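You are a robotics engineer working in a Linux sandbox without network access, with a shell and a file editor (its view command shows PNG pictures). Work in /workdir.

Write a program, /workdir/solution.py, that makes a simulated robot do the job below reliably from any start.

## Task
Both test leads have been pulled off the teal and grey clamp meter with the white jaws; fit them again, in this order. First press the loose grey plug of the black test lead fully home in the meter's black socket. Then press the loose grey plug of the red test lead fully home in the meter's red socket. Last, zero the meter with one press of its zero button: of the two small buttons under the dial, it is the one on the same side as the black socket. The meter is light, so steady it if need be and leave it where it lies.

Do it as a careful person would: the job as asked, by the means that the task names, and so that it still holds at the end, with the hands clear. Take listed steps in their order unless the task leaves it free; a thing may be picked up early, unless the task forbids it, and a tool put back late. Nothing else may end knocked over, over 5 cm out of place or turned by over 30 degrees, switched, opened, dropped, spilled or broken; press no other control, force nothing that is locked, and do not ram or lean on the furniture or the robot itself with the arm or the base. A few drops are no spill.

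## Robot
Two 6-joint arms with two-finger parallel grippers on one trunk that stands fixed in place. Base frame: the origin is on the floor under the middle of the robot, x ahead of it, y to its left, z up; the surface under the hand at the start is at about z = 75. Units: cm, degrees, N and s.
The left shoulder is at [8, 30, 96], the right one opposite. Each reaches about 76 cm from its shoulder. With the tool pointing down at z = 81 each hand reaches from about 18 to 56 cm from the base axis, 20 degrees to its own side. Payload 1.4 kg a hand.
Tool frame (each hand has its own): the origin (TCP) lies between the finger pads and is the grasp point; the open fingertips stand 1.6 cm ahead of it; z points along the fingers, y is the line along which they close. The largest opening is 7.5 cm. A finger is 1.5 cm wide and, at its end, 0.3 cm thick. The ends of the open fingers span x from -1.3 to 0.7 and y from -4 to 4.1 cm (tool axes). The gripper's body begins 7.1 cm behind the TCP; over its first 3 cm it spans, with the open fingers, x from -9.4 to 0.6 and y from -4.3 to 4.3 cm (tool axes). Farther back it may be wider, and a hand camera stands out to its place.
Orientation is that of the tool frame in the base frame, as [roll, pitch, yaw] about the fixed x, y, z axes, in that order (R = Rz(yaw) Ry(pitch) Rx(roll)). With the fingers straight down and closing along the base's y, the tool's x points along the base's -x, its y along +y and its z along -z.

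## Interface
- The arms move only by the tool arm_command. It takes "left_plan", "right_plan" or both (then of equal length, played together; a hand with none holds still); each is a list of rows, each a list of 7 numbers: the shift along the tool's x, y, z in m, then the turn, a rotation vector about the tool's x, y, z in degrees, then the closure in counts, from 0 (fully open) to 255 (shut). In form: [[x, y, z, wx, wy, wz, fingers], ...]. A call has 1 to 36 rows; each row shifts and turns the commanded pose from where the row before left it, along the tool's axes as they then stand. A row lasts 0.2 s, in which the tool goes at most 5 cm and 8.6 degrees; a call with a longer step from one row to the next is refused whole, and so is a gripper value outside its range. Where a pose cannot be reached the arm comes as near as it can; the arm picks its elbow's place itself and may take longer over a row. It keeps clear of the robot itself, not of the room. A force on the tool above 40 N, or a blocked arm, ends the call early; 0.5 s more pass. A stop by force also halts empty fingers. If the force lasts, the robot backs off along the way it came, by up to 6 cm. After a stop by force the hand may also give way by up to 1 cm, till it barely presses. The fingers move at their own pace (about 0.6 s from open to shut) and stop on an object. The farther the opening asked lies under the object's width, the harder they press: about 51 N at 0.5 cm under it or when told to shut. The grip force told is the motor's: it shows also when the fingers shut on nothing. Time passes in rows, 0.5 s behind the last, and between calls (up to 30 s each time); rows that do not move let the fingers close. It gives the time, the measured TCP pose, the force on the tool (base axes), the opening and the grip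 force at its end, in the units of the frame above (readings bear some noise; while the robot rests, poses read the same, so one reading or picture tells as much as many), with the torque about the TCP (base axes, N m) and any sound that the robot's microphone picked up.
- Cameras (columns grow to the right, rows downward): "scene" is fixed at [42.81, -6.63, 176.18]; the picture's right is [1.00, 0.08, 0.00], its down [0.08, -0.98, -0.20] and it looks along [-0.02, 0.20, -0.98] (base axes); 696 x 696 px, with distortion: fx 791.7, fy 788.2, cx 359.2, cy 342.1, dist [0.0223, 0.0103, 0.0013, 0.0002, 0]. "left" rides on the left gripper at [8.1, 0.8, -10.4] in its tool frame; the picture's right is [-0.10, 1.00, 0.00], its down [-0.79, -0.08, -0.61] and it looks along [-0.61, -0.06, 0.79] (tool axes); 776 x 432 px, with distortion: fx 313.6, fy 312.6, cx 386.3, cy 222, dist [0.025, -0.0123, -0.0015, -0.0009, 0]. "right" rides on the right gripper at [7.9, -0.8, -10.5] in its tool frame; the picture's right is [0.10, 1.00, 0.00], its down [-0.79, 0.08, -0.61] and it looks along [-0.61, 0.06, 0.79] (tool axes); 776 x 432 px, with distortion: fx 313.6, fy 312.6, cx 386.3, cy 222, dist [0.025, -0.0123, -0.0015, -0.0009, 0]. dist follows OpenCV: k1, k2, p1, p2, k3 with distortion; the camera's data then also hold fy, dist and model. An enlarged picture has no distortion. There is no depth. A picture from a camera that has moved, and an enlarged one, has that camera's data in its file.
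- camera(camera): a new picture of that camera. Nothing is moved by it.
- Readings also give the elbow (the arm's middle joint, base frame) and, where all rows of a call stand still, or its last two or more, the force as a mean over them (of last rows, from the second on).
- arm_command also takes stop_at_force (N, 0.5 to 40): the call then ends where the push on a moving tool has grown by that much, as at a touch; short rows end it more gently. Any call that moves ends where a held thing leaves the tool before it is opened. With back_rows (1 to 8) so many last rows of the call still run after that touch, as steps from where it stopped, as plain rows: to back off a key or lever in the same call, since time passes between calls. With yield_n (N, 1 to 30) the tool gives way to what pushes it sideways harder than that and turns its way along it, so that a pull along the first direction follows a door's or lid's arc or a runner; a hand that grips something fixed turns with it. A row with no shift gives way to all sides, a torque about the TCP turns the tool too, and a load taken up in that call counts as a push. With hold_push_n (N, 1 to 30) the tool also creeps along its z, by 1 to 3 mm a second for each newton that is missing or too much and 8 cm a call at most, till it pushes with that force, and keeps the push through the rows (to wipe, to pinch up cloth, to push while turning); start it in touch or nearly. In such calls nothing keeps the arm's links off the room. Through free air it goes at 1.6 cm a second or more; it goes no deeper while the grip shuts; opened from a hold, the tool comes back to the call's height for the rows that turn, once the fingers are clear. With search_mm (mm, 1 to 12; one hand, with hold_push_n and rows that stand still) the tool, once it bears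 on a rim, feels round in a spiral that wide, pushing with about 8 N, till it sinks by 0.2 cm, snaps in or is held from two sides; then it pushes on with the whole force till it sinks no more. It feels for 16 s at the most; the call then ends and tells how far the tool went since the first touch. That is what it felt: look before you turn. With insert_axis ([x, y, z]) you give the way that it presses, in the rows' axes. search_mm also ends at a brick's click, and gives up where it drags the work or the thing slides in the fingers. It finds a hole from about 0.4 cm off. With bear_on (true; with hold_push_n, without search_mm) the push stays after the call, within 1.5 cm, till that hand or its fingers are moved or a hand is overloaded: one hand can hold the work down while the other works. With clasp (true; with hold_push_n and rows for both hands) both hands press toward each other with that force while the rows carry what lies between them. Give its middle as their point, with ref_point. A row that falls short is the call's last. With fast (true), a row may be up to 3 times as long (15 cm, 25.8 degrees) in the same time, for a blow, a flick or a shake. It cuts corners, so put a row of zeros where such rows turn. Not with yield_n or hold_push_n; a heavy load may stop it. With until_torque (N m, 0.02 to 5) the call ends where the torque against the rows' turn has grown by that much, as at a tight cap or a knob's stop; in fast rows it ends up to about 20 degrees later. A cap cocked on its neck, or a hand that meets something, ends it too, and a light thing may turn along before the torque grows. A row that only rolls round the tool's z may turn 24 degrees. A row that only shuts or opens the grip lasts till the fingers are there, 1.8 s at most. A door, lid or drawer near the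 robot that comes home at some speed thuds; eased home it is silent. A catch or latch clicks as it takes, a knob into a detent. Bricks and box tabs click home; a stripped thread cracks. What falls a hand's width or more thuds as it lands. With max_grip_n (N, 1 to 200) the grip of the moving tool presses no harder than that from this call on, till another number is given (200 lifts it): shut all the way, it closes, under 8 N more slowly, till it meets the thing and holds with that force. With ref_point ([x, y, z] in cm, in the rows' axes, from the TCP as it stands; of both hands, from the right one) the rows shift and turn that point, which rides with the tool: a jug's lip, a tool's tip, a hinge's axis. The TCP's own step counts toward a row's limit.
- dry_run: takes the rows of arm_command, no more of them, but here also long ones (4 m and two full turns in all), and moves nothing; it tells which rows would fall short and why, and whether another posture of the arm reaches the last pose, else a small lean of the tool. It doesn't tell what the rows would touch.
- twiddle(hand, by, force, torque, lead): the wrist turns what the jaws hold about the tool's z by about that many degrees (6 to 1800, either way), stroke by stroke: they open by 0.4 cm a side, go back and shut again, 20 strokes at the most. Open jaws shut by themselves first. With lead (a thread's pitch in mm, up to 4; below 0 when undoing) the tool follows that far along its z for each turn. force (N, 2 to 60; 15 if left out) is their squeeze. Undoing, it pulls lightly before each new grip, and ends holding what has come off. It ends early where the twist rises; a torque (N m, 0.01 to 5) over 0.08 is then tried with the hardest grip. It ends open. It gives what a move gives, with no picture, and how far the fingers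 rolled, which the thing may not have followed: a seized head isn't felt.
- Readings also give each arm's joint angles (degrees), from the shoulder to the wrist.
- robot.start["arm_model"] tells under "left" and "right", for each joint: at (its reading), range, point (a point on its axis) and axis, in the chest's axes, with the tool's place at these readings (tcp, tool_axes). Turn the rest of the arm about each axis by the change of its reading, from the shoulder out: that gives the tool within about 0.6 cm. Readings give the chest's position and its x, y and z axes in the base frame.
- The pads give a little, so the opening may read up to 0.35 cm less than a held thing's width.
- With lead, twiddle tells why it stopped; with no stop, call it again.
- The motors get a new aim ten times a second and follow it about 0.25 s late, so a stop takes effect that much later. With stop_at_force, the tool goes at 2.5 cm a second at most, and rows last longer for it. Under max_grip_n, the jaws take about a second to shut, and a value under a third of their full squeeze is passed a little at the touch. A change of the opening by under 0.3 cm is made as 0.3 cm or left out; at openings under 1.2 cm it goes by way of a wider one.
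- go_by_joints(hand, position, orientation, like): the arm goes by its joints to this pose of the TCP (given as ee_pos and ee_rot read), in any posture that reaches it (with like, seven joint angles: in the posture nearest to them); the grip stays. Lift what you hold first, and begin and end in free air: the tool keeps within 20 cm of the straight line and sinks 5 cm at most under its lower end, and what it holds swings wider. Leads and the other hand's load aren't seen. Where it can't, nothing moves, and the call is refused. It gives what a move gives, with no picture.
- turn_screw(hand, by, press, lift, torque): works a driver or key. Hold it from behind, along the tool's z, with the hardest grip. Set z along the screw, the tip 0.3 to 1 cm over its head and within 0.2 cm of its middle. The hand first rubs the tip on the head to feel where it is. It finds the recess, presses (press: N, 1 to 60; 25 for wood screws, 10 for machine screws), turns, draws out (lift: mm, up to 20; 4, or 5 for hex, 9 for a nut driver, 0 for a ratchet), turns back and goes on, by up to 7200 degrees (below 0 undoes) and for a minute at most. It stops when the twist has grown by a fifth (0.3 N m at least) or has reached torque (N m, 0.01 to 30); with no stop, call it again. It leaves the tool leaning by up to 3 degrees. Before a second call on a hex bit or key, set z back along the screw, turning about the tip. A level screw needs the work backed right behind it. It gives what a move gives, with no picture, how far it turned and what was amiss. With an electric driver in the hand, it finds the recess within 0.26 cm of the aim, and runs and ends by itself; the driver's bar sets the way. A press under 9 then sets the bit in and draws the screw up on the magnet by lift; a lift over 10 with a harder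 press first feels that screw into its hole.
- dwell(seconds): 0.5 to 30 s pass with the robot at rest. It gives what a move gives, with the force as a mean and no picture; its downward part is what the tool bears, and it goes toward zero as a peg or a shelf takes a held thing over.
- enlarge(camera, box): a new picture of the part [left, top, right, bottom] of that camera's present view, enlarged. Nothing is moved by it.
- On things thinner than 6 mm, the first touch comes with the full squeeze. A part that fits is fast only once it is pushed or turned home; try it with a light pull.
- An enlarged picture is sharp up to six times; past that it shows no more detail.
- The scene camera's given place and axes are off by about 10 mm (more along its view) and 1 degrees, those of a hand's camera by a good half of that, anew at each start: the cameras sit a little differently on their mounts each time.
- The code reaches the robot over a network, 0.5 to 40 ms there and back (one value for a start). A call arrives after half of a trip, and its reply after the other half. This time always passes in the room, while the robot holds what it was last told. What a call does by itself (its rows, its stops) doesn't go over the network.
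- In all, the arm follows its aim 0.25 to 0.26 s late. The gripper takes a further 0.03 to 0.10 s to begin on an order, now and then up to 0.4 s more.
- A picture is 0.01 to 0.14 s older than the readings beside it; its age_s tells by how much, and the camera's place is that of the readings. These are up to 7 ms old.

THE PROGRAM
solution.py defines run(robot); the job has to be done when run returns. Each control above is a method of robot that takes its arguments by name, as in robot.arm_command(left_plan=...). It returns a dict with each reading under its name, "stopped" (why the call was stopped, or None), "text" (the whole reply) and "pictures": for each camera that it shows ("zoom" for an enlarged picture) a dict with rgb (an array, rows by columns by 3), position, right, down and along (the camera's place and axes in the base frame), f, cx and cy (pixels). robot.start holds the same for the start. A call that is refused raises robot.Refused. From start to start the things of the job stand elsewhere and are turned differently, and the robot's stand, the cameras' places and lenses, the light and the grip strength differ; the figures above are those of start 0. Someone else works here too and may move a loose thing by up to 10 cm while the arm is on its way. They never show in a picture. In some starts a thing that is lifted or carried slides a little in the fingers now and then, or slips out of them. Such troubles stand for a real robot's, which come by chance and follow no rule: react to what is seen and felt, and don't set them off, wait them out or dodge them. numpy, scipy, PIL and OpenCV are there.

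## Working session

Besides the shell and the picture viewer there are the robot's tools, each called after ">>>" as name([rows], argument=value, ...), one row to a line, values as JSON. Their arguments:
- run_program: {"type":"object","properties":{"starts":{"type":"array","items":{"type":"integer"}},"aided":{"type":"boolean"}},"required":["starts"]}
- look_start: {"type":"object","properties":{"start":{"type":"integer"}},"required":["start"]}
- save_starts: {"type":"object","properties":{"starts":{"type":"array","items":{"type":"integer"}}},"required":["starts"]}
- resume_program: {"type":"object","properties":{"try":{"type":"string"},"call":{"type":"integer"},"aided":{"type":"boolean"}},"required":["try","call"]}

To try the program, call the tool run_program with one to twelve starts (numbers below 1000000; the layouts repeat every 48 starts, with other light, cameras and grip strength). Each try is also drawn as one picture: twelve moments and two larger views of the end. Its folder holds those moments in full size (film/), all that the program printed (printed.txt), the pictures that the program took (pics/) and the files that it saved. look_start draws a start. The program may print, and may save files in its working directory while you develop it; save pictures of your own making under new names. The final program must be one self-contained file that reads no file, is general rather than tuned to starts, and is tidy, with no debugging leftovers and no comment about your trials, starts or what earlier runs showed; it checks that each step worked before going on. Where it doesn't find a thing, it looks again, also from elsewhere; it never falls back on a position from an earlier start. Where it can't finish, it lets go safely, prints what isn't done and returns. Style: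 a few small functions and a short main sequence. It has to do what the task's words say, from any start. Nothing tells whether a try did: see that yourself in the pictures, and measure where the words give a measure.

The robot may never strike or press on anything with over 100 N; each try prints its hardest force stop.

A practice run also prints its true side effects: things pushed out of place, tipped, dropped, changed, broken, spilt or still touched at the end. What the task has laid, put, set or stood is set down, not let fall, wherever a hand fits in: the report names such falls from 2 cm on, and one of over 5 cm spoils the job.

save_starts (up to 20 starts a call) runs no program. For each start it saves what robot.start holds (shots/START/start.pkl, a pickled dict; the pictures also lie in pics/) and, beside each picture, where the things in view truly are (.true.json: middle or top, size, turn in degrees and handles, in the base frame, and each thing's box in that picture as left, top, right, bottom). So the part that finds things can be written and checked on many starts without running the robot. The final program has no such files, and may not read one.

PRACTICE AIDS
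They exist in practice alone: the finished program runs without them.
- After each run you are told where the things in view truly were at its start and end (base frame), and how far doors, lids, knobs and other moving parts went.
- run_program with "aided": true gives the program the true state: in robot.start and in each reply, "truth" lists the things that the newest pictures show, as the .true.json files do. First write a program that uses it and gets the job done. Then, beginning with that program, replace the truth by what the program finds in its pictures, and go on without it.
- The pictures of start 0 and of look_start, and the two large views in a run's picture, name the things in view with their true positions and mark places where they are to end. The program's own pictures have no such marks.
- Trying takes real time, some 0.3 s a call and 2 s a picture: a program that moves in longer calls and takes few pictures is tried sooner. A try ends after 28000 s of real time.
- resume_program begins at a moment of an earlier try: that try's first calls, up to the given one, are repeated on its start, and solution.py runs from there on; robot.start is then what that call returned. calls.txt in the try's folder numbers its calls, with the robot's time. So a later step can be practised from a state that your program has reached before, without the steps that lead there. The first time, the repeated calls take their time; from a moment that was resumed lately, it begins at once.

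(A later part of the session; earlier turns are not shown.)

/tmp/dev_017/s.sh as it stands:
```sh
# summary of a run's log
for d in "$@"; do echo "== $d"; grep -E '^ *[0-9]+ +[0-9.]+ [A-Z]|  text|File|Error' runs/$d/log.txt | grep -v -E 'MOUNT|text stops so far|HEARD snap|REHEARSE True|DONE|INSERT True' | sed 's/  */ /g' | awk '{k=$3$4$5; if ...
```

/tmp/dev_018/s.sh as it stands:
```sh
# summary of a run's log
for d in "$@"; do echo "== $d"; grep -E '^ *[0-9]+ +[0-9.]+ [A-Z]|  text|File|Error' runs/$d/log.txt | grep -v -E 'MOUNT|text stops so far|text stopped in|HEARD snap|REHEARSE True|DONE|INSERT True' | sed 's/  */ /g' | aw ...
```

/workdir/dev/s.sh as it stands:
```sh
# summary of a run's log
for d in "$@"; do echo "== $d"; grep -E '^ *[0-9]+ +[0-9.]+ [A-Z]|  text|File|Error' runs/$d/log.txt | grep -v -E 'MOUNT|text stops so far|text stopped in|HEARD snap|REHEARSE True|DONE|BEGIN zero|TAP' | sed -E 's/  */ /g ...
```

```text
truly, at the start (base frame, cm): black meter plug middle [39.8, 6.1, 76.3], turned 60.0 degrees; clamp meter middle [42.3, 22.7, 76.8], turned 61.0 degrees; red meter plug middle [30.9, 2.7, 75.6], turned -170.0 degrees; meter zero button middle [47.5, 18.6, 78.4], slid to -0.0 (shut 0.0, open 0.1); needle post six middle [39.5, -35.5, 78.7], turned to 0.0 degrees (shut 0.0, open 25.0); needle point three middle [44.6, -33.0, 78.8], turned to 0.2 degrees (shut 0.0, open -6.0); probe needle four middle [42.2, -35.4, 78.9], slid to 0.0 (shut 0.0, open 1.2); needle post seven middle [38.1, -35.4, 78.7], turned to 0.0 degrees (shut 0.0, open 25.0); needle post five middle [40.9, -35.5, 78.7], turned to 0.0 degrees (shut 0.0, open 25.0); circuit board middle [43.6, -26.6, 78.6], turned 177.0 degrees; needle post four middle [42.4, -35.7, 78.7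], turned to 0.0 degrees (shut 0.0, open 25.0); board holder middle [43.6, -26.6, 77.9], turned 177.0 degrees; probe station middle [42.8, -30.5, 76.4], turned 176.0 degrees; needle point two middle [45.9, -33.2, 78.8], turned to 0.2 degrees (shut 0.0, open -6.0); needle post three middle [43.9, -35.8, 78.7], turned to 0.0 degrees (shut 0.0, open 25.0); needle point one middle [46.9, -33.2, 78.8], turned to 0.2 degrees (shut 0.0, open -6.0)
truly, at the end (base frame, cm): black meter plug middle [49.4, 15.9, 79.7], turned -150.0 degrees; clamp meter middle [42.1, 22.8, 76.5], turned 60.0 degrees; red meter plug middle [51.6, 17.1, 79.0], turned -55.0 degrees; meter zero button middle [47.1, 18.7, 78.1], slid to -0.0 (shut 0.0, open 0.1); probe needle seven middle [36.8, -39.1, 78.9], slid to 0.0 (shut 0.0, open 1.2); probe needle six middle [38.3, -39.5, 79.0], slid to 0.0 (shut 0.0, open 1.2); probe needle five middle [39.2, -39.4, 78.9], slid to 0.0 (shut 0.0, open 1.2); red test lead middle [35.2, -52.5, 75.9]; needle post seven middle [38.1, -35.4, 78.7], turned to 0.0 degrees (shut 0.0, open 25.0); probe needle three middle [42.0, -40.6, 79.0], slid to 0.0 (shut 0.0, open 0.4); needle post six middle [39.5, -35.5, 78.7], turned to 0.0 degrees (shut 0.0, open 25.0); test lead clip middle [43.6, -41.4, 79.7], turned 176.0 degrees; needle post five middle [40.9, -35.5, 78.7], turned to 0.0 degrees (shut 0.0, open 25.0); probe needle two middle [43.8, -40.6, 79.0], slid to 0.0 (shut 0.0, open 0.4); crocodile clip lever middle [41.7, -44.0, 75.7], turned to -0.0 degrees (shut 0.0, open 20.0); probe needle four middle [42.2, -35.4, 78.9], slid to 0.0 (shut 0.0, open 1.2)
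truly, parts that move: meter zero button slides from 0 (shut) to 1 (open) mm: -0 at the start, -0 to 0.6 on the way, -0 at the end; needle post six turns from 0 (shut) to 25 (open) degrees: 0 at the start, 0 to 0 on the way, 0 at the end; needle point three turns from 0 (shut) to -6 (open) degrees: 0.2 at the start, 0.2 to 0.2 on the way, 0.2 at the end; probe needle four slides from 0 (shut) to 12 (open) mm: 0 at the start, 0 to 0 on the way, 0 at the end; needle post seven turns from 0 (shut) to 25 (open) degrees: 0 at the start, 0 to 0 on the way, 0 at the end; needle post five turns from 0 (shut) to 25 (open) degrees: 0 at the start, 0 to 0 on the way, 0 at the end; needle post four turns from 0 (shut) to 25 (open) degrees: 0 at the start, 0 to 0 on the way, 0 at the end; needle point two turns from 0 (shut) to -6 (open) degrees: 0.2 at the start, 0.2 to 0.2 on the way, 0.2 at the end

start 28: the program ran to its end; ended at 702 s after 349 calls; force stops 0; side effects: meter was pushed out of place; picture: runs/028_start28/film.png
truly, at the start (base frame, cm): black meter plug middle [25.5, -10.1, 75.7], turned 155.0 degrees; clamp meter middle [32.5, -0.5, 76.9], turned 92.0 degrees; red meter plug middle [34.7, -17.2, 75.6], turned 83.0 degrees; meter zero button middle [39.0, -1.3, 78.5], slid to -0.0 (shut 0.0, open 0.1); red hook-up wire middle [41.8, -28.6, 78.3]; blue hook-up wire middle [41.3, -28.4, 78.1]; black hook-up wire middle [42.0, -28.6, 78.0]; orange hook-up wire middle [42.5, -28.8, 77.7]; teal hook-up wire middle [42.8, -28.9, 77.4]; circuit board middle [38.6, -36.6, 78.6], turned 177.0 degrees; board holder middle [38.6, -36.6, 77.9], turned 177.0 degrees; ribbon cable middle [47.2, -27.6, 77.0], turned to 0.1 degrees (shut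 0.0, open 80.0); black test probe middle [36.0, -26.7, 75.6], turned -85.0 degrees; ribbon cable middle [46.4, -25.4, 76.6], turned to -0.0 degrees (shut 0.0, open 80.0); red test probe middle [33.1, -28.0, 75.6], turned -87.0 degrees; ribbon cable middle [49.7, -29.2, 77.2], turned to -0.1 degrees (shut 0.0, open 80.0)
truly, at the end (base frame, cm): black meter plug middle [34.8, -11.6, 80.2], turned -140.0 degrees; clamp meter middle [33.1, -0.7, 76.9], turned 19.0 degrees; red meter plug middle [37.5, -11.5, 79.5], turned -61.0 degrees; meter zero button middle [34.2, -7.1, 78.6], slid to -0.0 (shut 0.0, open 0.1); meter dial middle [34.2, -3.9, 78.8], turned to 35.0 degrees (shut 0.0, open 105.0); clamp jaw trigger middle [29.1, 1.1, 76.8], turned to -0.0 degrees (shut 0.0, open 18.0); meter hold button middle [36.2, -6.4, 78.6], slid to -0.0 (shut 0.0, open 0.1); probe needle seven middle [31.8, -49.1, 78.9], slid to 0.0 (shut 0.0, open 1.2); needle post seven middle [33.1, -45.4, 78.7], turned to 0.0 degrees (shut 0.0, open 25.0); probe needle six middle [33.3, -49.5, 79.0], slid to 0.0 (shut 0.0, open 1.2); needle post six middle [34.5, -45.5, 78.7], turned to 0.0 degrees (shut 0.0, open 25.0); probe needle five middle [34.2, -49.4, 78.9], slid to 0.0 (shut 0.0, open 1.2); needle post five middle [35.9, -45.5, 78.7], turned to 0.0 degrees (shut 0.0, open 25.0); probe needle four middle [37.2, -45.4, 78.9], slid to 0.0 (shut 0.0, open 1.2); needle post four middle [37.4, -45.7, 78.7], turned to 0.0 degrees (shut 0.0, open 25.0); probe needle three middle [37.0, -50.6, 79.0], slid to 0.0 (shut 0.0, open 0.4)
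truly, parts that move: meter zero button slides from 0 (shut) to 1 (open) mm: -0 at the start, -0 to -0 on the way, -0 at the end; ribbon cable turns from 0 (shut) to 80 (open) degrees: 0.1 at the start, 0.1 to 0.1 on the way, 0.1 at the end; ribbon cable turns from 0 (shut) to 80 (open) degrees: -0 at the start, -0 to 0.1 on the way, 0.1 at the end; ribbon cable turns from 0 (shut) to 80 (open) degrees: -0.1 at the start, -0.3 to -0.1 on the way, -0.3 at the end; ribbon cable turns from 0 (shut) to 80 (open) degrees: -0.1 at the start, -0.1 to -0.1 on the way, -0.1 at the end; probe needle seven slides from 0 (shut) to 12 (open) mm: 0 at the start, 0 to 0 on the way, 0 at the end; needle post seven turns from 0 (shut) to 25 (open) degrees: 0 at the start, 0 to 0 on the way, 0 at the end; probe needle six slides from 0 (shut) to 12 (open) mm: 0 at the start, 0 to 0 on the way, 0 at the end

start 29: the program ran to its end; ended at 701 s after 394 calls; force stops 0; side effects: none; picture: runs/028_start29/film.png
truly, at the start (base frame, cm): black meter plug middle [45.1, -4.3, 76.3], turned 93.0 degrees; clamp meter middle [72.8, -6.7, 76.9], turned -82.0 degrees; red meter plug middle [39.6, -3.5, 75.7], turned -89.0 degrees; meter zero button middle [66.2, -6.4, 78.3], slid to -0.0 (shut 0.0, open 0.1); circuit board middle [48.6, -31.6, 78.6], turned 177.0 degrees; board holder middle [48.6, -31.6, 77.9], turned 177.0 degrees; needle post seven middle [43.1, -40.4, 78.7], turned to 0.0 degrees (shut 0.0, open 25.0); red test probe middle [43.1, -23.0, 75.6], turned -87.0 degrees; probe station middle [47.8, -35.5, 76.4], turned 176.0 degrees; needle post six middle [44.5, -40.5, 78.7], turned to 0.0 degrees (shut 0.0, open 25.0); needle post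 five middle [45.9, -40.5, 78.7], turned to 0.0 degrees (shut 0.0, open 25.0); probe needle four middle [47.2, -40.4, 78.9], slid to 0.0 (shut 0.0, open 1.2); black test probe middle [46.0, -21.7, 75.6], turned -85.0 degrees; needle post four middle [47.4, -40.7, 78.7], turned to 0.0 degrees (shut 0.0, open 25.0); blue hook-up wire middle [51.3, -23.4, 78.1]; red hook-up wire middle [51.8, -23.6, 78.3]
truly, at the end (base frame, cm): black meter plug middle [39.2, 3.1, 76.0], turned 128.0 degrees; clamp meter middle [72.6, -6.7, 76.8], turned -82.0 degrees; red meter plug middle [38.2, -3.2, 75.8], turned -135.0 degrees; meter zero button middle [66.0, -6.4, 78.3], slid to -0.0 (shut 0.0, open 0.1); debug adapter middle [56.6, -16.3, 76.4], turned -180.0 degrees; black test probe middle [46.0, -21.7, 75.6], turned -85.0 degrees; red test probe middle [43.1, -23.0, 75.6], turned -87.0 degrees; cartridge fuse middle [64.5, 10.0, 75.3], turned -11.0 degrees; black meter lead middle [31.2, -8.6, 56.6]; ribbon cable middle [56.4, -18.7, 76.4], turned to -0.1 degrees (shut 0.0, open 80.0); cartridge fuse middle [64.5, 15.0, 75.3], turned -11.0 degrees; ribbon cable middle [56.4, -20.4, 76.6], turned to -0.0 degrees (shut 0.0, open 80.0); blue hook-up wire middle [51.3, -23.4, 78.1]; meter hold button middle [66.3, -8.6, 78.6], slid to -0.0 (shut 0.0, open 0.1); red hook-up wire middle [51.8, -23.6, 78.3]; black hook-up wire middle [52.0, -23.6, 78.0]
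truly, parts that move: meter zero button slides from 0 (shut) to 1 (open) mm: -0 at the start, -0 to -0 on the way, -0 at the end; needle post seven turns from 0 (shut) to 25 (open) degrees: 0 at the start, 0 to 0 on the way, 0 at the end; needle post six turns from 0 (shut) to 25 (open) degrees: 0 at the start, 0 to 0 on the way, 0 at the end; needle post five turns from 0 (shut) to 25 (open) degrees: 0 at the start, 0 to 0 on the way, 0 at the end; probe needle four slides from 0 (shut) to 12 (open) mm: 0 at the start, 0 to 0 on the way, 0 at the end; needle post four turns from 0 (shut) to 25 (open) degrees: 0 at the start, 0 to 0 on the way, 0 at the end; probe needle seven slides from 0 (shut) to 12 (open) mm: 0 at the start, 0 to 0 on the way, 0 at the end; probe needle six slides from 0 (shut) to 12 (open) mm: 0 at the start, 0 to 0 on the way, 0 at the end

start 30: the program ran to its end; ended at 182 s after 124 calls; force stops 0; side effects: none; picture: runs/028_start30/film.png
truly, at the start (base frame, cm): black meter plug middle [40.2, 5.8, 76.4], turned -174.0 degrees; clamp meter middle [48.6, 15.3, 76.5], turned 81.0 degrees; red meter plug middle [39.8, 0.2, 75.7], turned 18.0 degrees; meter zero button middle [54.8, 13.2, 78.1], slid to -0.0 (shut 0.0, open 0.1); needle post seven middle [43.1, -35.4, 78.7], turned to 0.0 degrees (shut 0.0, open 25.0); needle post six middle [44.5, -35.5, 78.7], turned to 0.0 degrees (shut 0.0, open 25.0); needle post five middle [45.9, -35.5, 78.7], turned to 0.0 degrees (shut 0.0, open 25.0); probe needle four middle [47.2, -35.4, 78.9], slid to 0.0 (shut 0.0, open 1.2); probe needle seven middle [41.8, -39.1, 78.9], slid to 0.0 (shut 0.0, open 1.2); needle post four middle [47.4, -35.7, 78.7],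 turned to 0.0 degrees (shut 0.0, open 25.0); probe needle six middle [43.3, -39.5, 79.0], slid to 0.0 (shut 0.0, open 1.2); probe station middle [47.8, -30.5, 76.4], turned 176.0 degrees; probe needle five middle [44.2, -39.4, 78.9], slid to 0.0 (shut 0.0, open 1.2); circuit board middle [48.6, -26.6, 78.6], turned 177.0 degrees; needle point three middle [49.6, -33.0, 78.8], turned to 0.2 degrees (shut 0.0, open -6.0); board holder middle [48.6, -26.6, 77.9], turned 177.0 degrees
truly, at the end (base frame, cm): black meter plug middle [57.1, 12.0, 79.7], turned -172.0 degrees; clamp meter middle [48.6, 15.3, 76.5], turned 81.0 degrees; red meter plug middle [60.3, 14.2, 79.0], turned 7.0 degrees; meter zero button middle [54.8, 13.2, 78.1], slid to -0.0 (shut 0.0, open 0.1); probe needle seven middle [41.8, -39.1, 78.9], slid to 0.0 (shut 0.0, open 1.2); probe needle six middle [43.3, -39.5, 79.0], slid to 0.0 (shut 0.0, open 1.2); red test lead middle [40.2, -52.5, 75.9]; probe needle five middle [44.2, -39.4, 78.9], slid to 0.0 (shut 0.0, open 1.2); needle post seven middle [43.1, -35.4, 78.7], turned to 0.0 degrees (shut 0.0, open 25.0); needle post six middle [44.5, -35.5, 78.7], turned to 0.0 degrees (shut 0.0, open 25.0); probe needle three middle [47.0, -40.6, 79.0], slid to 0.0 (shut 0.0, open 0.4); needle post five middle [45.9, -35.5, 78.7], turned to 0.0 degrees (shut 0.0, open 25.0); test lead clip middle [48.6, -41.4, 79.7], turned 176.0 degrees; crocodile clip lever middle [46.7, -44.0, 75.7], turned to -0.0 degrees (shut 0.0, open 20.0); probe needle two middle [48.8, -40.6, 79.0], slid to 0.0 (shut 0.0, open 0.4); probe needle four middle [47.2, -35.4, 78.9], slid to 0.0 (shut 0.0, open 1.2)
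truly, parts that move: meter zero button slides from 0 (shut) to 1 (open) mm: -0 at the start, -0 to 0.7 on the way, -0 at the end; needle post seven turns from 0 (shut) to 25 (open) degrees: 0 at the start, 0 to 0 on the way, 0 at the end; needle post six turns from 0 (shut) to 25 (open) degrees: 0 at the start, 0 to 0 on the way, 0 at the end; needle post five turns from 0 (shut) to 25 (open) degrees: 0 at the start, 0 to 0 on the way, 0 at the end; probe needle four slides from 0 (shut) to 12 (open) mm: 0 at the start, 0 to 0 on the way, 0 at the end; probe needle seven slides from 0 (shut) to 12 (open) mm: 0 at the start, 0 to 0 on the way, 0 at the end; needle post four turns from 0 (shut) to 25 (open) degrees: 0 at the start, 0 to 0 on the way, 0 at the end; probe needle six slides from 0 (shut) to 12 (open) mm: 0 at the start, 0 to 0 on the way, 0 at the end

start 31: the program ran to its end; ended at 286 s after 205 calls; force stops 0; side effects: none; picture: runs/028_start31/film.png
truly, at the start (base frame, cm): black meter plug middle [25.4, 3.0, 76.4], turned 76.0 degrees; clamp meter middle [45.7, 24.1, 76.5], turned 1.0 degrees; red meter plug middle [27.3, -7.2, 75.7], turned -107.0 degrees; meter zero button middle [44.6, 17.6, 78.1], slid to -0.0 (shut 0.0, open 0.1); needle point three middle [39.6, -33.0, 78.8], turned to 0.2 degrees (shut 0.0, open -6.0); needle point two middle [40.9, -33.2, 78.8], turned to 0.2 degrees (shut 0.0, open -6.0); needle point one middle [41.9, -33.2, 78.8], turned to 0.2 degrees (shut 0.0, open -6.0); circuit board middle [38.6, -26.6, 78.6], turned 177.0 degrees; probe needle four middle [37.2, -35.4, 78.9], slid to 0.0 (shut 0.0, open 1.2); needle post three middle [38.9, -35.8, 78.7], turned to 0.0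 degrees (shut 0.0, open 25.0); board holder middle [38.6, -26.6, 77.9], turned 177.0 degrees; needle post two middle [40.4, -36.0, 78.7], turned to 0.1 degrees (shut 0.0, open 25.0); needle post four middle [37.4, -35.7, 78.7], turned to 0.0 degrees (shut 0.0, open 25.0); probe station middle [37.8, -30.5, 76.4], turned 176.0 degrees; needle post one middle [41.8, -36.2, 78.7], turned to 0.0 degrees (shut 0.0, open 9.0); needle post five middle [35.9, -35.5, 78.7], turned to 0.0 degrees (shut 0.0, open 25.0)
truly, at the end (base frame, cm): black meter plug middle [43.7, 14.2, 79.7], turned 151.0 degrees; clamp meter middle [45.8, 24.0, 76.5], turned 2.0 degrees; red meter plug middle [49.1, 14.2, 79.0], turned 30.0 degrees; meter zero button middle [44.9, 17.5, 78.1], slid to -0.0 (shut 0.0, open 0.1); probe needle seven middle [31.8, -39.1, 78.9], slid to 0.0 (shut 0.0, open 1.2); probe needle six middle [33.3, -39.5, 79.0], slid to 0.0 (shut 0.0, open 1.2); probe needle five middle [34.2, -39.4, 78.9], slid to 0.0 (shut 0.0, open 1.2); probe needle three middle [37.0, -40.6, 79.0], slid to 0.0 (shut 0.0, open 0.4); needle post seven middle [33.1, -35.4, 78.7], turned to 0.0 degrees (shut 0.0, open 25.0); test lead clip middle [38.6, -41.4, 79.7], turned 176.0 degrees; red test lead middle [30.2, -52.5, 75.9]; needle post six middle [34.5, -35.5, 78.7], turned to 0.0 degrees (shut 0.0, open 25.0); probe needle two middle [38.8, -40.6, 79.0], slid to 0.0 (shut 0.0, open 0.4); needle post five middle [35.9, -35.5, 78.7], turned to 0.0 degrees (shut 0.0, open 25.0); probe needle four middle [37.2, -35.4, 78.9], slid to 0.0 (shut 0.0, open 1.2); crocodile clip lever middle [36.7, -44.0, 75.7], turned to -0.0 degrees (shut 0.0, open 20.0)
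truly, parts that move: meter zero button slides from 0 (shut) to 1 (open) mm: -0 at the start, -0 to 1 on the way, -0 at the end; needle point three turns from 0 (shut) to -6 (open) degrees: 0.2 at the start, 0.2 to 0.2 on the way, 0.2 at the end; needle point two turns from 0 (shut) to -6 (open) degrees: 0.2 at the start, 0.2 to 0.2 on the way, 0.2 at the end; needle point one turns from 0 (shut) to -6 (open) degrees: 0.2 at the start, 0.2 to 0.2 on the way, 0.2 at the end; probe needle four slides from 0 (shut) to 12 (open) mm: 0 at the start, 0 to 0 on the way, 0 at the end; needle post three turns from 0 (shut) to 25 (open) degrees: 0 at the start, 0 to 0 on the way, 0 at the end; needle post two turns from 0 (shut) to 25 (open) degrees: 0.1 at the start, 0.1 to 0.1 on the way, 0.1 at the end; needle post four turns from 0 (shut) to 25 (open) degrees: 0 at the start, 0 to 0 on the way, 0 at the end

start 32: the program ran to its end; ended at 702 s after 270 calls; force stops 0; side effects: meter red plug is still touched; meter black lead is still touched; picture: runs/028_start32/film.png
truly, at the start (base frame, cm): black meter plug middle [39.8, 15.5, 76.4], turned 100.0 degrees; clamp meter middle [55.5, -9.7, 76.5], turned -82.0 degrees; red meter plug middle [32.0, -7.7, 75.8], turned -171.0 degrees; meter zero button middle [48.9, -9.5, 78.1], slid to -0.0 (shut 0.0, open 0.1); red hook-up wire middle [41.8, -28.6, 78.3]; blue hook-up wire middle [41.3, -28.4, 78.1]; black hook-up wire middle [42.0, -28.6, 78.0]; orange hook-up wire middle [42.5, -28.8, 77.7]; teal hook-up wire middle [42.8, -28.9, 77.4]; circuit board middle [38.6, -36.6, 78.6], turned 177.0 degrees; board holder middle [38.6, -36.6, 77.9], turned 177.0 degrees; ribbon cable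 middle [47.2, -27.6, 77.0], turned to 0.1 degrees (shut 0.0, open 80.0); black test probe middle [36.0, -26.7, 75.6], turned -85.0 degrees; ribbon cable middle [46.4, -25.4, 76.6], turned to -0.0 degrees (shut 0.0, open 80.0); red test probe middle [33.1, -28.0, 75.6], turned -87.0 degrees; ribbon cable middle [49.7, -29.2, 77.2], turned to -0.1 degrees (shut 0.0, open 80.0)
truly, at the end (base frame, cm): black meter plug middle [44.8, -8.4, 79.7], turned 101.0 degrees; clamp meter middle [55.5, -9.5, 76.5], turned -84.0 degrees; red meter plug middle [46.1, -13.7, 79.3], turned -41.0 degrees; meter zero button middle [49.0, -9.1, 78.1], slid to -0.0 (shut 0.0, open 0.1); meter hold button middle [49.2, -11.3, 78.1], slid to -0.0 (shut 0.0, open 0.1); meter dial middle [52.1, -9.9, 78.5], turned to 35.0 degrees (shut 0.0, open 105.0); black meter lead middle [32.9, -11.3, 76.4]; clamp jaw trigger middle [58.2, -6.0, 76.5], turned to -0.0 degrees (shut 0.0, open 18.0); blue hook-up wire middle [41.3, -28.4, 78.1]; red hook-up wire middle [41.8, -28.6, 78.3]; black hook-up wire middle [42.0, -28.6, 78.0]; orange hook-up wire middle [42.5, -28.8, 77.7]; teal hook-up wire middle [42.8, -28.9, 77.4]; black test probe middle [36.0, -26.7, 75.6], turned -85.0 degrees; usb stick middle [58.9, 0.9, 75.4], turned -110.0 degrees; cartridge fuse middle [54.5, 5.0, 75.3], turned -11.0 degrees
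truly, parts that move: meter zero button slides from 0 (shut) to 1 (open) mm: -0 at the start, -0 to -0 on the way, -0 at the end; ribbon cable turns from 0 (shut) to 80 (open) degrees: 0.1 at the start, 0.1 to 0.1 on the way, 0.1 at the end; ribbon cable turns from 0 (shut) to 80 (open) degrees: -0 at the start, -0 to -0 on the way, -0 at the end; ribbon cable turns from 0 (shut) to 80 (open) degrees: -0.1 at the start, -0.1 to -0.1 on the way, -0.1 at the end; ribbon cable turns from 0 (shut) to 80 (open) degrees: -0.1 at the start, -0.1 to -0.1 on the way, -0.1 at the end; meter hold button slides from 0 (shut) to 1 (open) mm: -0 at the start, -0 to -0 on the way, -0 at the end; ribbon cable turns from 0 (shut) to 80 (open) degrees: -0.1 at the start, -0.1 to -0.1 on the way, -0.1 at the end; probe needle seven slides from 0 (shut) to 12 (open) mm: 0 at the start, 0 to 0 on the way, 0 at the end

start 33: the program ran to its end; ended at 201 s after 137 calls; force stops 0; side effects: none; picture: runs/028_start33/film.png
truly, at the start (base frame, cm): black meter plug middle [35.3, 23.5, 75.8], turned 125.0 degrees; clamp meter middle [49.7, 11.6, 76.5], turned 0.0 degrees; red meter plug middle [45.7, -7.9, 75.7], turned -155.0 degrees; meter zero button middle [48.6, 5.1, 78.1], slid to -0.0 (shut 0.0, open 0.1); needle post seven middle [43.1, -35.4, 78.7], turned to 0.0 degrees (shut 0.0, open 25.0); needle post six middle [44.5, -35.5, 78.7], turned to 0.0 degrees (shut 0.0, open 25.0); needle post five middle [45.9, -35.5, 78.7], turned to 0.0 degrees (shut 0.0, open 25.0); probe needle four middle [47.2, -35.4, 78.9], slid to 0.0 (shut 0.0, open 1.2); probe needle seven middle [41.8, -39.1, 78.9], slid to 0.0 (shut 0.0, open 1.2); needle post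 four middle [47.4, -35.7, 78.7], turned to 0.0 degrees (shut 0.0, open 25.0); probe needle six middle [43.3, -39.5, 79.0], slid to 0.0 (shut 0.0, open 1.2); probe station middle [47.8, -30.5, 76.4], turned 176.0 degrees; circuit board middle [48.6, -26.6, 78.6], turned 177.0 degrees; probe needle five middle [44.2, -39.4, 78.9], slid to 0.0 (shut 0.0, open 1.2); needle point three middle [49.6, -33.0, 78.8], turned to 0.2 degrees (shut 0.0, open -6.0); board holder middle [48.6, -26.6, 77.9], turned 177.0 degrees
truly, at the end (base frame, cm): black meter plug middle [47.3, 1.7, 79.7], turned 149.0 degrees; clamp meter middle [49.7, 11.5, 76.5], turned 0.0 degrees; red meter plug middle [50.9, -0.3, 79.0], turned -63.0 degrees; meter zero button middle [48.6, 5.0, 78.1], slid to -0.0 (shut 0.0, open 0.1); probe needle seven middle [41.8, -39.1, 78.9], slid to 0.0 (shut 0.0, open 1.2); probe needle six middle [43.3, -39.5, 79.0], slid to 0.0 (shut 0.0, open 1.2); probe needle five middle [44.2, -39.4, 78.9], slid to 0.0 (shut 0.0, open 1.2); red test lead middle [40.2, -52.5, 75.9]; needle post seven middle [43.1, -35.4, 78.7], turned to 0.0 degrees (shut 0.0, open 25.0); needle post six middle [44.5, -35.5, 78.7], turned to 0.0 degrees (shut 0.0, open 25.0); probe needle three middle [47.0, -40.6, 79.0], slid to 0.0 (shut 0.0, open 0.4); needle post five middle [45.9, -35.5, 78.7], turned to 0.0 degrees (shut 0.0, open 25.0); test lead clip middle [48.6, -41.4, 79.7], turned 176.0 degrees; probe needle four middle [47.2, -35.4, 78.9], slid to 0.0 (shut 0.0, open 1.2); crocodile clip lever middle [46.7, -44.0, 75.7], turned to -0.0 degrees (shut 0.0, open 20.0); probe needle two middle [48.8, -40.6, 79.0], slid to 0.0 (shut 0.0, open 0.4)
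truly, parts that move: meter zero button slides from 0 (shut) to 1 (open) mm: -0 at the start, -0 to 0.6 on the way, -0 at the end; needle post seven turns from 0 (shut) to 25 (open) degrees: 0 at the start, 0 to 0 on the way, 0 at the end; needle post six turns from 0 (shut) to 25 (open) degrees: 0 at the start, 0 to 0 on the way, 0 at the end; needle post five turns from 0 (shut) to 25 (open) degrees: 0 at the start, 0 to 0 on the way, 0 at the end; probe needle four slides from 0 (shut) to 12 (open) mm: 0 at the start, 0 to 0 on the way, 0 at the end; probe needle seven slides from 0 (shut) to 12 (open) mm: 0 at the start, 0 to 0 on the way, 0 at the end; needle post four turns from 0 (shut) to 25 (open) degrees: 0 at the start, 0 to 0 on the way, 0 at the end; probe needle six slides from 0 (shut) to 12 (open) mm: 0 at the start, 0 to 0 on the way, 0 at the end

start 34: the program ran to its end; ended at 218 s after 143 calls; force stops 0; side effects: none; picture: runs/028_start34/film.png
truly, at the start (base frame, cm): black meter plug middle [49.5, 6.5, 76.3], turned -157.0 degrees; clamp meter middle [71.9, -1.4, 76.8], turned -95.0 degrees; red meter plug middle [48.4, -6.5, 75.6], turned 171.0 degrees; meter zero button middle [65.5, 0.4, 78.3], slid to -0.0 (shut 0.0, open 0.1); needle post seven middle [43.1, -35.4, 78.7], turned to 0.0 degrees (shut 0.0, open 25.0); needle post six middle [44.5, -35.5, 78.7], turned to 0.0 degrees (shut 0.0, open 25.0); needle post five middle [45.9, -35.5, 78.7], turned to 0.0 degrees (shut 0.0, open 25.0); probe needle four middle [47.2, -35.4, 78.9], slid to 0.0 (shut 0.0, open 1.2); probe needle seven middle [41.8, -39.1, 78.9], slid to 0.0 (shut 0.0, open 1.2); needle post four middle [47.4, -35.7, 78.7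], turned to 0.0 degrees (shut 0.0, open 25.0); probe needle six middle [43.3, -39.5, 79.0], slid to 0.0 (shut 0.0, open 1.2); probe station middle [47.8, -30.5, 76.4], turned 176.0 degrees; circuit board middle [48.6, -26.6, 78.6], turned 177.0 degrees; probe needle five middle [44.2, -39.4, 78.9], slid to 0.0 (shut 0.0, open 1.2); needle point three middle [49.6, -33.0, 78.8], turned to 0.2 degrees (shut 0.0, open -6.0); board holder middle [48.6, -26.6, 77.9], turned 177.0 degrees
truly, at the end (base frame, cm): black meter plug middle [60.8, 1.3, 79.8], turned 138.0 degrees; clamp meter middle [71.9, -1.4, 76.8], turned -95.0 degrees; red meter plug middle [60.1, -1.1, 79.3], turned -164.0 degrees; meter zero button middle [65.6, 0.5, 78.3], slid to -0.0 (shut 0.0, open 0.1); probe needle seven middle [41.8, -39.1, 78.9], slid to 0.0 (shut 0.0, open 1.2); probe needle six middle [43.3, -39.5, 79.0], slid to 0.0 (shut 0.0, open 1.2); red test lead middle [40.2, -52.5, 75.9]; probe needle five middle [44.2, -39.4, 78.9], slid to 0.0 (shut 0.0, open 1.2); needle post seven middle [43.1, -35.4, 78.7], turned to 0.0 degrees (shut 0.0, open 25.0); needle post six middle [44.5, -35.5, 78.7], turned to 0.0 degrees (shut 0.0, open 25.0); probe needle three middle [47.0, -40.6, 79.0], slid to 0.0 (shut 0.0, open 0.4); needle post five middle [45.9, -35.5, 78.7], turned to 0.0 degrees (shut 0.0, open 25.0); test lead clip middle [48.6, -41.4, 79.7], turned 176.0 degrees; crocodile clip lever middle [46.7, -44.0, 75.7], turned to -0.0 degrees (shut 0.0, open 20.0); probe needle two middle [48.8, -40.6, 79.0], slid to 0.0 (shut 0.0, open 0.4); probe needle four middle [47.2, -35.4, 78.9], slid to 0.0 (shut 0.0, open 1.2)
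truly, parts that move: meter zero button slides from 0 (shut) to 1 (open) mm: -0 at the start, -0 to 0.6 on the way, -0 at the end; needle post seven turns from 0 (shut) to 25 (open) degrees: 0 at the start, 0 to 0 on the way, 0 at the end; needle post six turns from 0 (shut) to 25 (open) degrees: 0 at the start, 0 to 0 on the way, 0 at the end; needle post five turns from 0 (shut) to 25 (open) degrees: 0 at the start, 0 to 0 on the way, 0 at the end; probe needle four slides from 0 (shut) to 12 (open) mm: 0 at the start, 0 to 0 on the way, 0 at the end; probe needle seven slides from 0 (shut) to 12 (open) mm: 0 at the start, 0 to 0 on the way, 0 at the end; needle post four turns from 0 (shut) to 25 (open) degrees: 0 at the start, 0 to 0 on the way, 0 at the end; probe needle six slides from 0 (shut) to 12 (open) mm: 0 at the start, 0 to 0 on the way, 0 at the end

start 35: the program ran to its end; ended at 220 s after 141 calls; force stops 0; side effects: none; picture: runs/028_start35/film.png
truly, at the start (base frame, cm): black meter plug middle [34.3, 15.6, 76.4], turned 40.0 degrees; clamp meter middle [56.8, -3.3, 76.5], turned -85.0 degrees; red meter plug middle [43.4, -12.8, 75.7], turned -34.0 degrees; meter zero button middle [50.3, -2.7, 78.1], slid to -0.0 (shut 0.0, open 0.1); circuit board middle [43.6, -31.6, 78.6], turned 177.0 degrees; board holder middle [43.6, -31.6, 77.9], turned 177.0 degrees; probe station middle [42.8, -35.5, 76.4], turned 176.0 degrees; needle point three middle [44.6, -38.0, 78.8], turned to 0.2 degrees (shut 0.0, open -6.0); red hook-up wire middle [46.8, -23.6, 78.2]; needle point two middle [45.9, -38.2, 78.8], turned to 0.2 degrees (shut 0.0, open -6.0); blue hook-up wire middle [46.3, -23.4, 78.0]; probe needle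 four middle [42.2, -40.4, 78.9], slid to 0.0 (shut 0.0, open 1.2); black hook-up wire middle [47.0, -23.7, 77.9]; needle post six middle [39.5, -40.5, 78.7], turned to 0.0 degrees (shut 0.0, open 25.0); needle post seven middle [38.1, -40.4, 78.7], turned to 0.0 degrees (shut 0.0, open 25.0); needle post five middle [40.9, -40.5, 78.7], turned to 0.0 degrees (shut 0.0, open 25.0)
truly, at the end (base frame, cm): black meter plug middle [46.5, -1.8, 79.7], turned 70.0 degrees; clamp meter middle [56.6, -3.3, 76.5], turned -85.0 degrees; red meter plug middle [47.3, -7.1, 79.0], turned -45.0 degrees; meter zero button middle [50.0, -2.8, 78.1], slid to -0.0 (shut 0.0, open 0.1); probe needle seven middle [36.8, -44.1, 78.9], slid to 0.0 (shut 0.0, open 1.2); probe needle six middle [38.3, -44.5, 79.0], slid to 0.0 (shut 0.0, open 1.2); needle post seven middle [38.1, -40.4, 78.7], turned to 0.0 degrees (shut 0.0, open 25.0); probe needle five middle [39.2, -44.4, 78.9], slid to 0.0 (shut 0.0, open 1.2); needle post six middle [39.5, -40.5, 78.7], turned to 0.0 degrees (shut 0.0, open 25.0); needle post five middle [40.9, -40.5, 78.7], turned to 0.0 degrees (shut 0.0, open 25.0); probe needle three middle [42.0, -45.6, 79.0], slid to 0.0 (shut 0.0, open 0.4); probe needle four middle [42.2, -40.4, 78.9], slid to 0.0 (shut 0.0, open 1.2); needle post four middle [42.4, -40.7, 78.7], turned to 0.0 degrees (shut 0.0, open 25.0); test lead clip middle [43.6, -46.4, 79.7], turned 176.0 degrees; probe needle two middle [43.8, -45.6, 79.0], slid to 0.0 (shut 0.0, open 0.4); needle post three middle [43.9, -40.8, 78.7], turned to 0.0 degrees (shut 0.0, open 25.0)
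truly, parts that move: meter zero button slides from 0 (shut) to 1 (open) mm: -0 at the start, -0 to 0.9 on the way, -0 at the end; needle point three turns from 0 (shut) to -6 (open) degrees: 0.2 at the start, 0.2 to 0.2 on the way, 0.2 at the end; needle point two turns from 0 (shut) to -6 (open) degrees: 0.2 at the start, 0.2 to 0.2 on the way, 0.2 at the end; probe needle four slides from 0 (shut) to 12 (open) mm: 0 at the start, 0 to 0 on the way, 0 at the end; needle post six turns from 0 (shut) to 25 (open) degrees: 0 at the start, 0 to 0 on the way, 0 at the end; needle post seven turns from 0 (shut) to 25 (open) degrees: 0 at the start, 0 to 0 on the way, 0 at the end; needle post five turns from 0 (shut) to 25 (open) degrees: 0 at the start, 0 to 0 on the way, 0 at the end; ribbon cable turns from 0 (shut) to 80 (open) degrees: -0 at the start, -0.1 to -0 on the way, -0.1 at the end
```

```bash
cd /workdir; for s in 21 26 27 30 31 33 34 35; do echo -n "$s: "; grep -E "HEARD|PRINT" runs/028_start$s/log.txt | cut -c11- | tr '\n' ';' | sed 's/Starting this step again//g'; echo; done; sh dev/s.sh 028_start23 028_start28 028_start29 028_start32
```

```text
21: HEARD snap;HEARD snap;HEARD click;
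26: HEARD snap;HEARD snap;HEARD click, click;
27: PRINT : the plug has to be put down and taken anew.;HEARD snap;HEARD snap;HEARD click;
30: HEARD snap;HEARD snap;HEARD click;
31: HEARD snap;HEARD snap;PRINT : the zero button does not click.;HEARD click;
33: HEARD snap;HEARD snap;HEARD click;
34: HEARD snap;HEARD snap;HEARD click;
35: HEARD snap;HEARD snap;HEARD click;
== 028_start23

17 SURVEY [48.16 6.41 78.1 ] h166 
26 PLUG black [41.06 0.72 75.08] h-136 ease 7 
28 GRASP left seat [41. 0.47 75.02] h-136 cost 0.3 flip 0 h-136 t6 r2 right 0 | 34 TAKEN 0.99 | 41 CARRY yaw 102 h-100 t15 r-0 | 51 PRESS 16 | 56 INSERT True
61 SURVEY [48.22 6.5 78.1 ] h167 
70 PLUG red [44.54 -9.08 75.03] h117 ease 61 
72 GRASP left seat [44.28 -9.26 75.28] h116 cost 6.1 flip 1 h-64 t36 r-4 right 0 | 81 TAKEN 0.96
98 PRINT AGAIN: the meter is not where it was. | 98 BEGIN lay_down
116 SURVEY [46.48 21.15 78.1 ] h-135 
125 PLUG red [57.6 17.94 75.17] h161 ease 30 
127 GRASP left seat [57.66 17.48 75.11] h160 cost 12.3 flip 1 h-24 t18 r7 right 0 | 135 TAKEN 0.96 | 142 CARRY yaw -84 h-41 t42 r-2
154 PRINT AGAIN: the meter is not where it was. | 154 BEGIN lay_down
171 SURVEY [41.96 25.22 78.1 ] h-110 
180 PLUG red [39.58 28.85 75.02] h163 ease 65 
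182 GRASP left lay down [39.78 28.56 75.66] h163 cost 53.3 flip 1 h-15 t14 r-30 right 0 | 188 TAKEN 0.53
191 PRINT AGAIN: the plug has to be put down and taken anew. | 191 BEGIN lay_down
204 SURVEY [41.96 25.21 78.1 ] h-111 
213 PLUG red [55.71 23.25 75.11] h-180 ease 6 
215 GRASP left seat [55.71 22.68 75.18] h-180 cost 19.9 flip 1 h-1 t19 r4 right 10 | 221 TAKEN 0.99 | 237 CARRY yaw -90 h17 t2 r-3 | 247 PRESS 16 | 252 INSERT True
263 SURVEY [32.28 27.42 78.1 ] h-72  | 283 HEARD click, click
289 SURVEY [32.29 27.42 78.1 ] h-72  | 289 END
== 028_start28

13 SURVEY [44.21 0.2 78.1 ] h-178 
26 PLUG black [29.33 -9.91 75.23] h-176 free 6 ease 3 lacks 27 
28 GRASP right seat [ 27.26 -11.09 75.85] h-178 cost 20.1 flip 0 h166 t6 r24 right 0 | 34 TAKEN 0.97 | 36 BEGIN draw_lead | 55 CARRY yaw 132 h-46 t39 r1 | 86 PRESS 16 | 91 INSERT True
95 SURVEY [44.21 -0.08 78.1 ] h-179 
104 PLUG red [ 35.34 -17.93 75.03] h52 ease -124 
106 GRASP right seat [ 33.17 -19.05 75.28] h50 cost 5.8 flip 0 h50 t-2 r-0 right 0 | 112 TAKEN 0.97
127 PRINT AGAIN: the meter does not stay in its place. | 127 BEGIN lay_down
140 SURVEY [43.74 3.18 78.1 ] h-157 
149 PLUG red [36.16 8.78 75.38] h-13 ease -40 
151 GRASP right hand over [33.93 8.72 75.77] h-15 cost 21.7 flip 0 h-12 t14 r30 right 0 | 155 TAKEN 0.55 | 158 BEGIN hand_over
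160 STOPPED stopped in row 1 (right hand): the held thing left the tool; the commanded pose is now the measured one
160 PRINT AGAIN: the right arm has stopped in row 1 (right hand): the held thing left the tool; the commanded pose is now the measured one.
166 SURVEY [43.75 3.18 78.1 ] h-157 
175 PLUG red [36.78 9.37 75.46] h-21 ease -29 
177 GRASP left hand over [35.01 6.93 75.93] h-20 cost 25.4 flip 0 h-20 t14 r0 right 0 | 183 TAKEN 0.55 | 186 BEGIN hand_over | 197 TAKEN 0.97
201 STOPPED stopped in row 9 (left hand): the arm was blocked (forearm on the other arm); the commanded pose is now the measured one
201 text the left forearm leant on something, up to 19 N / stopped in row 9 (left hand): the arm was blocked (forearm on the other arm); the commanded pose is now the measured one
201 PRINT AGAIN: the left arm has stopped in row 9 (left hand): the arm was blocked (forearm on the other arm); the commanded pose is now the measured one.
203 text the left forearm leant on something, up to 12 N | 203 BEGIN lay_down
254 SURVEY [ 39.76 -11.69 78.31] h118 
263 PLUG red [ 45.62 -11.51 75.68] h-102 ease -50 
265 GRASP right hand over [ 43.77 -12.21 75.82] h-103 cost 29.1 flip 1 h77 t25 r0 right 0 | 271 TAKEN 0.47
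274 STOPPED stopped in row 4 (right hand): the held thing left the tool; the commanded pose is now the measured one
274 PRINT AGAIN: the right arm has stopped in row 4 (right hand): the held thing left the tool; the commanded pose is now the measured one.
279 SURVEY [ 41.48 -10.71 78.1 ] h120 
288 PLUG red [ 45.78 -12.36 75.56] h-109 ease -42 
290 GRASP right hand over [ 43.75 -13.27 75.7 ] h-111 cost 33.6 flip 1 h69 t44 r-0 right 0 | 298 TAKEN 0.47 | 301 BEGIN hand_over | 315 TAKEN 1.01 | 326 CARRY yaw 162 h-83 t28 r1 | 342 PRESS 16 | 347 INSERT True
349 LATE
== 028_start29

13 SURVEY [62.85 -7.44 78.1 ] h8 
22 PLUG black [45.53 -5.11 75.05] h117 ease 79 
24 GRASP left seat [45.35 -5.57 74.61] h119 cost 17.9 flip 1 h-61 t47 r-1 right 0 | 32 TAKEN 0.99
39 PRINT AGAIN: the socket is out of reach with this grasp. | 40 BEGIN lay_down
56 SURVEY [62.85 -7.44 78.1 ] h8 
65 PLUG black [ 48.24 -14.82 75.11] h136 ease 42 
67 GRASP right seat [ 48.35 -14.23 75.9 ] h137 cost 13.7 flip 1 h-39 t48 r14 right 0 | 75 TAKEN 0.99 | 82 CARRY yaw -174 h20 t31 r-6
186 PRINT AGAIN: the hand does not come to its place. | 186 BEGIN lay_down
199 SURVEY [62.61 -7.46 78.1 ] h8 
208 PLUG black [52.4 -8.3 75.12] h168 ease 12 
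210 GRASP right seat [52.56 -7.7 76.11] h168 cost 23.9 flip 1 h-13 t51 r-3 right 0 | 216 TAKEN 0.99
220 PRINT AGAIN: the socket is out of reach with this grasp. | 220 BEGIN lay_down
233 SURVEY [62.61 -7.46 78.1 ] h8 
242 PLUG black [ 48.39 -14.28 75.11] h133 ease 74 
244 GRASP right seat [ 48.57 -13.67 75.87] h134 cost 27.6 flip 1 h-41 t46 r17 right 20 | 252 TAKEN 0.99
259 PRINT AGAIN: the socket is out of reach with this grasp. | 259 BEGIN lay_down
273 SURVEY [62.61 -7.46 78.1 ] h8 
282 PLUG black [47.32 -5.69 75.48] h-165 ease -15 
284 GRASP left hand over [47.61 -6.02 75.2 ] h-163 cost 31.6 flip 1 h17 t42 r-0 right 0 | 291 TAKEN 0.53
294 STOPPED stopped in row 4 (left hand): the held thing left the tool; the commanded pose is now the measured one
294 PRINT AGAIN: the left arm has stopped in row 4 (left hand): the held thing left the tool; the commanded pose is now the measured one.
299 SURVEY [62.61 -7.46 78.1 ] h8 
308 PLUG black [42.16 -9.59 75.13] h-169 ease -5 
312 GRASP right lay down [42.4 -8.92 75.48] h-168 cost 50.0 flip 1 h3 t14 r-18 right 0 | 318 TAKEN 0.62
321 PRINT AGAIN: the plug has to be put down and taken anew. | 321 BEGIN lay_down
334 SURVEY [62.61 -7.46 78.1 ] h8 
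343 PLUG black [ 49.82 -12.59 75.51] h-175 ease -2 
345 GRASP left hand over [ 50.16 -13.1 75.12] h-173 cost 37.6 flip 1 h6 t47 r-10 right 0 | 356 TAKEN 0.5 | 359 BEGIN hand_over
364 PRINT AGAIN: the plug is not where it was. | 366 BEGIN lay_down
378 SURVEY [62.61 -7.46 78.1 ] h8 
387 PLUG black [40.81 3.39 75.2 ] h150 ease 56 
389 GRASP right seat [40.81 4.65 75.6 ] h151 cost 29.9 flip 0 h152 t16 r-3 right 28
394 LATE
== 028_start32

15 SURVEY [46.41 -9.61 78.1 ] h7 
24 PLUG black [41.96 15.37 75.02] h123 ease -4 
26 GRASP left seat [40.43 14.78 74.92] h121 cost 1.5 flip 1 h-59 t23 r-1 right 0 | 32 TAKEN 0.99 | 39 CARRY yaw 120 h-49 t20 r2 | 55 PRESS 16 | 60 INSERT True
65 SURVEY [46.44 -9.59 78.1 ] h7 
120 PLUG red [34.74 -7.97 75.25] h160 ease -4 
124 PRINT AGAIN: the plug is not where it was.
127 SURVEY [46.43 -9.59 78.1 ] h7 
182 PLUG red [34.71 -8.01 75.26] h159 ease -3 
184 PRINT AGAIN: the plug is not where it was.
187 SURVEY [46.43 -9.59 78.1 ] h7 
242 PLUG red [35.04 -7.31 74.48] h160 ease -4 
244 GRASP right seat [33.67 -6.97 75.37] h159 cost 14.2 flip 1 h-21 t24 r3 right 0 | 250 TAKEN 1.03 | 260 CARRY yaw -90 h91 t26 r-1
270 LATE
```

```bash
cd /workdir; awk '$1>=70 && $1<=116' runs/028_start23/log.txt | cut -c1-190 | grep -v nudge; ls runs/028_start23/film | head -30
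```

```text
 70  89.5 PLUG red [44.54 -9.08 75.03] z[-0.02  0.08  1.  ] h117 anchor [39.98  6.45] free inf ease 61 lacks -inf spots 138
 71 105.2   move l 19 [43.13 -6.14 83.01] h-63 t34 r-1 lag [ 0.18 -0.32 -0.1 ] F [-6.6  6.4 -0.2] gap 2.64 lee33
 72 105.2  fit left red [44.28 -9.26 75.28] z[0.02 0.12 0.99] h116 0.71 100 moved [-0.28 -0.12  0.3 ] 3
 72 105.2 GRASP left seat [44.28 -9.26 75.28] z[0.02 0.12 0.99] h116 cost 6.1 flip 1 h-64 t36 r-4 right 0
 72 105.2  settle [ 0.94 -2.23 -3.52] 3.5
 73 111.3   move l 9 [44.36 -8.9  80.07] h-64 t36 r-4 lag [-0.05  0.25 -0.67] F [-1.2 -0.9  2. ] gap 2.64 lee28
 74 111.3  fit left red [44.6  -9.04 75.33] z[-0.01  0.18  0.98] h117 0.63 86 moved [0.32 0.22 0.05] 4
 74 111.3  fit left red [44.54 -8.87 75.43] z[-0.02  0.17  0.98] h124 0.20 29 moved [0.25 0.4  0.15] 8
 75 111.3  fit left red [44.6  -9.11 75.32] z[0.   0.19 0.98] h117 0.67 93 moved [0.32 0.15 0.03] 4
 75 111.3  settle [ 0.04  0.96 -0.62] 3.6
 76 116.8   move l 9 [44.47 -7.75 79.28] h-64 t39 r-6 lag [-0.12  0.15 -0.51] F [ 0.8 -1.1  1.4] gap 2.64 lee34
 77 116.8  fit left red [44.37 -9.05 75.31] z[0.01 0.12 0.99] h116 0.88 107 moved [-0.23  0.06 -0.  ] 4
 78 118.0   move l 2 [44.25 -7.95 79.26] h-65 t39 r-6 lag [-0.17  0.09 -0.49] F [0.3 0.5 0.7] gap 2.64 lee34
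 79 118.0  fit left red [44.36 -9.01 75.31] z[0.01 0.12 0.99] h116 0.88 107 moved [-0.02  0.05 -0.01] 0
 80 120.7   move l 9 [44.07 -8.21 77.24] h-65 t39 r-5 lag [-0.09  0.11 -0.56] F [-3.7  3.3  2.2] gap 2.64 lee34
 81 122.0   move l 3 [44.08 -8.23 77.26] h-65 t39 r-5 lag [-0.1   0.13 -0.58] F [-1.7  2.4  1.6] gap 0.96 lee34
 81 122.0 TAKEN 0.96
 82 123.1   move l 3 [43.38 -7.26 79.3 ] h-65 t39 r-6 lag [0.07 0.23 0.66] F [ 3.  -2.8 -3.3] gap 0.96 lee37
 83 123.1  fit left red [43.53 -7.9  77.72] z[0.03 0.17 0.98] h116 0.63 42 moved [-0.01  0.18  0.36] 3
 83 123.1  fit left red [43.58 -7.94 77.74] z[0.   0.19 0.98] h117 0.72 49 moved [ 0.04 -0.04  0.01] 2
 84 125.4   move l 4 [42.64 -5.65 83.69] h-65 t38 r-5 lag [0.06 0.11 0.75] F [ 4.2 -4.  -2.4] gap 0.96 lee39
 85 125.4  fit left red [42.83 -6.28 82.19] z[-0.    0.19  0.98] h116 0.48 33 moved [-0.01  0.05  0.07] 0
 85 125.4  fit left red [42.81 -6.37 81.71] z[0.04 0.1  0.99] h116 0.69 47 moved [-0.02 -0.09 -0.48] 6
 86 128.9   move l 8 [48.41  9.91 85.17] h-98 t35 r-3 lag [ 0.36  0.4  -0.11] F [-7.1  0.7 -1.3] gap 0.96 lee21
 87 128.9  fit left meter [49.21 10.73 78.3 ] z[0.01 0.01 1.  ] h168 0.17 74 moved [ 1.25  4.42 -0.05] 2
 88 134.9   move l 4 [49.07 14.57 89.92] h-97 t34 r-4 lag [0.53 0.22 1.14] F [-4.4 -0.7 -3.6] gap 0.96 lee9
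 93 134.9  fit left meter [39.57 11.96 74.95] z[-0.08 -0.1   0.99] h-137 0.21 79 moved [ 1.89  1.02 -0.75] 10
 94 134.9  fit left meter [45.81 -1.81 76.79] z[ 0.4  -0.56  0.73] h-143 0.27 45 moved [-0.43 -3.5   0.33] 45
 95 134.9  fit left meter [46.33  3.67 80.6 ] z[ 0.33 -0.56  0.76] h-138 0.26 48 moved [-0.53 -0.63  2.5 ] 41
 96 134.9  fit left meter [44.45 13.99 78.56] z[-0.69 -0.22  0.69] h90 0.16 14 moved [-1.23  1.32  2.87] 47
 97 134.9  fit left meter [42.47 16.57 80.27] z[-0.19 -0.17  0.97] h-135 0.30 91 moved [0.52 1.14 2.17] 16
 98 134.9  fit left meter [41.13 14.45 77.8 ] z[-0.14 -0.14  0.98] h-136 0.24 84 moved [0.79 1.14 2.11] 12
 98 134.9 PRINT Starting this step again: the meter is not where it was.
 98 134.9 BEGIN lay_down
 99 163.9   move l 1 [49.01 14.68 90.35] h-97 t34 r-4 lag [0.42 0.11 1.21] F [ 1.3 -0.7 -2.7] gap 0.96 lee8
100 165.4   move l 5 [51.51 15.7  85.97] h-97 t35 r-0 lag [ 0.36  0.21 -0.39] F [-4.9  0.   0.7] gap 0.96 lee15
100 165.4  settle [ 0.37  0.21 -7.39] 0.5
101 168.2   move l 11 [53.27 15.1  79.76] h-98 t36 r4 lag [-0.99  1.   -1.56] F [-0.4 -1.   3.4] gap 0.96 lee20
102 169.3   move l 3 [53.01 15.32 78.9 ] h-98 t36 r3 lag [-0.73  0.78 -1.31] F [-0.9 -1.   3.1] gap 0.96 lee20
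103 170.5   move l 3 [53.05 15.3  78.81] h-98 t36 r3 lag [-0.76  0.8  -1.82] F [-1.2 -0.5  5.1] gap 0.96 lee20
103 170.5 DONE lay_down
104 171.8   move l 3 [53.14 15.29 78.64] h-98 t36 r3 lag [-0.85  0.81 -1.65] F [-0.7 -1.2  2.4] gap 1.77 lee20
105 173.3   move l 5 [51.86 15.8  81.11] h-98 t35 r-1 lag [0.43 0.3  0.88] F [-0.4 -1.2 -2.5] gap 1.77 lee17
106 174.5   move l 3 [51.84 15.79 84.62] h-98 t35 r-1 lag [0.45 0.31 0.9 ] F [-4.2  1.2 -2.3] gap 1.77 lee14
107 176.4   move l 3 [51.82 15.75 84.58] h-98 t35 r-1 lag [0.47 0.35 0.94] F [-0.4 -0.2 -0.4] gap 7.5 lee14
108 180.8   move l 19 [25.07 44.73 94.07] h34 t15 r-0 lag [-0.07  0.27 -0.07] F [2.7 1.1 1.3] gap 7.5 lee15
109 180.8  fit scene meter [46.01  9.86 78.28] z[-0.51  0.49  0.7 ] h-170 0.04 14 moved [-2.21  3.37  0.18] 47
116 180.8  fit scene meter [46.31 20.79 78.94] z[0.02 0.   1.  ] h-135 0.75 319 moved [-0.33 -0.11  0.84] 5
116 180.8 SURVEY [46.48 21.15 78.1 ] z[0.02 0.   1.  ] h-135 ['black'] False
00_0s.png
01_29s.png
02_53s.png
03_80s.png
04_105s.png
05_135s.png
06_164s.png
07_215s.png
08_261s.png
09_335s.png
10_410s.png
11_491s.png
```

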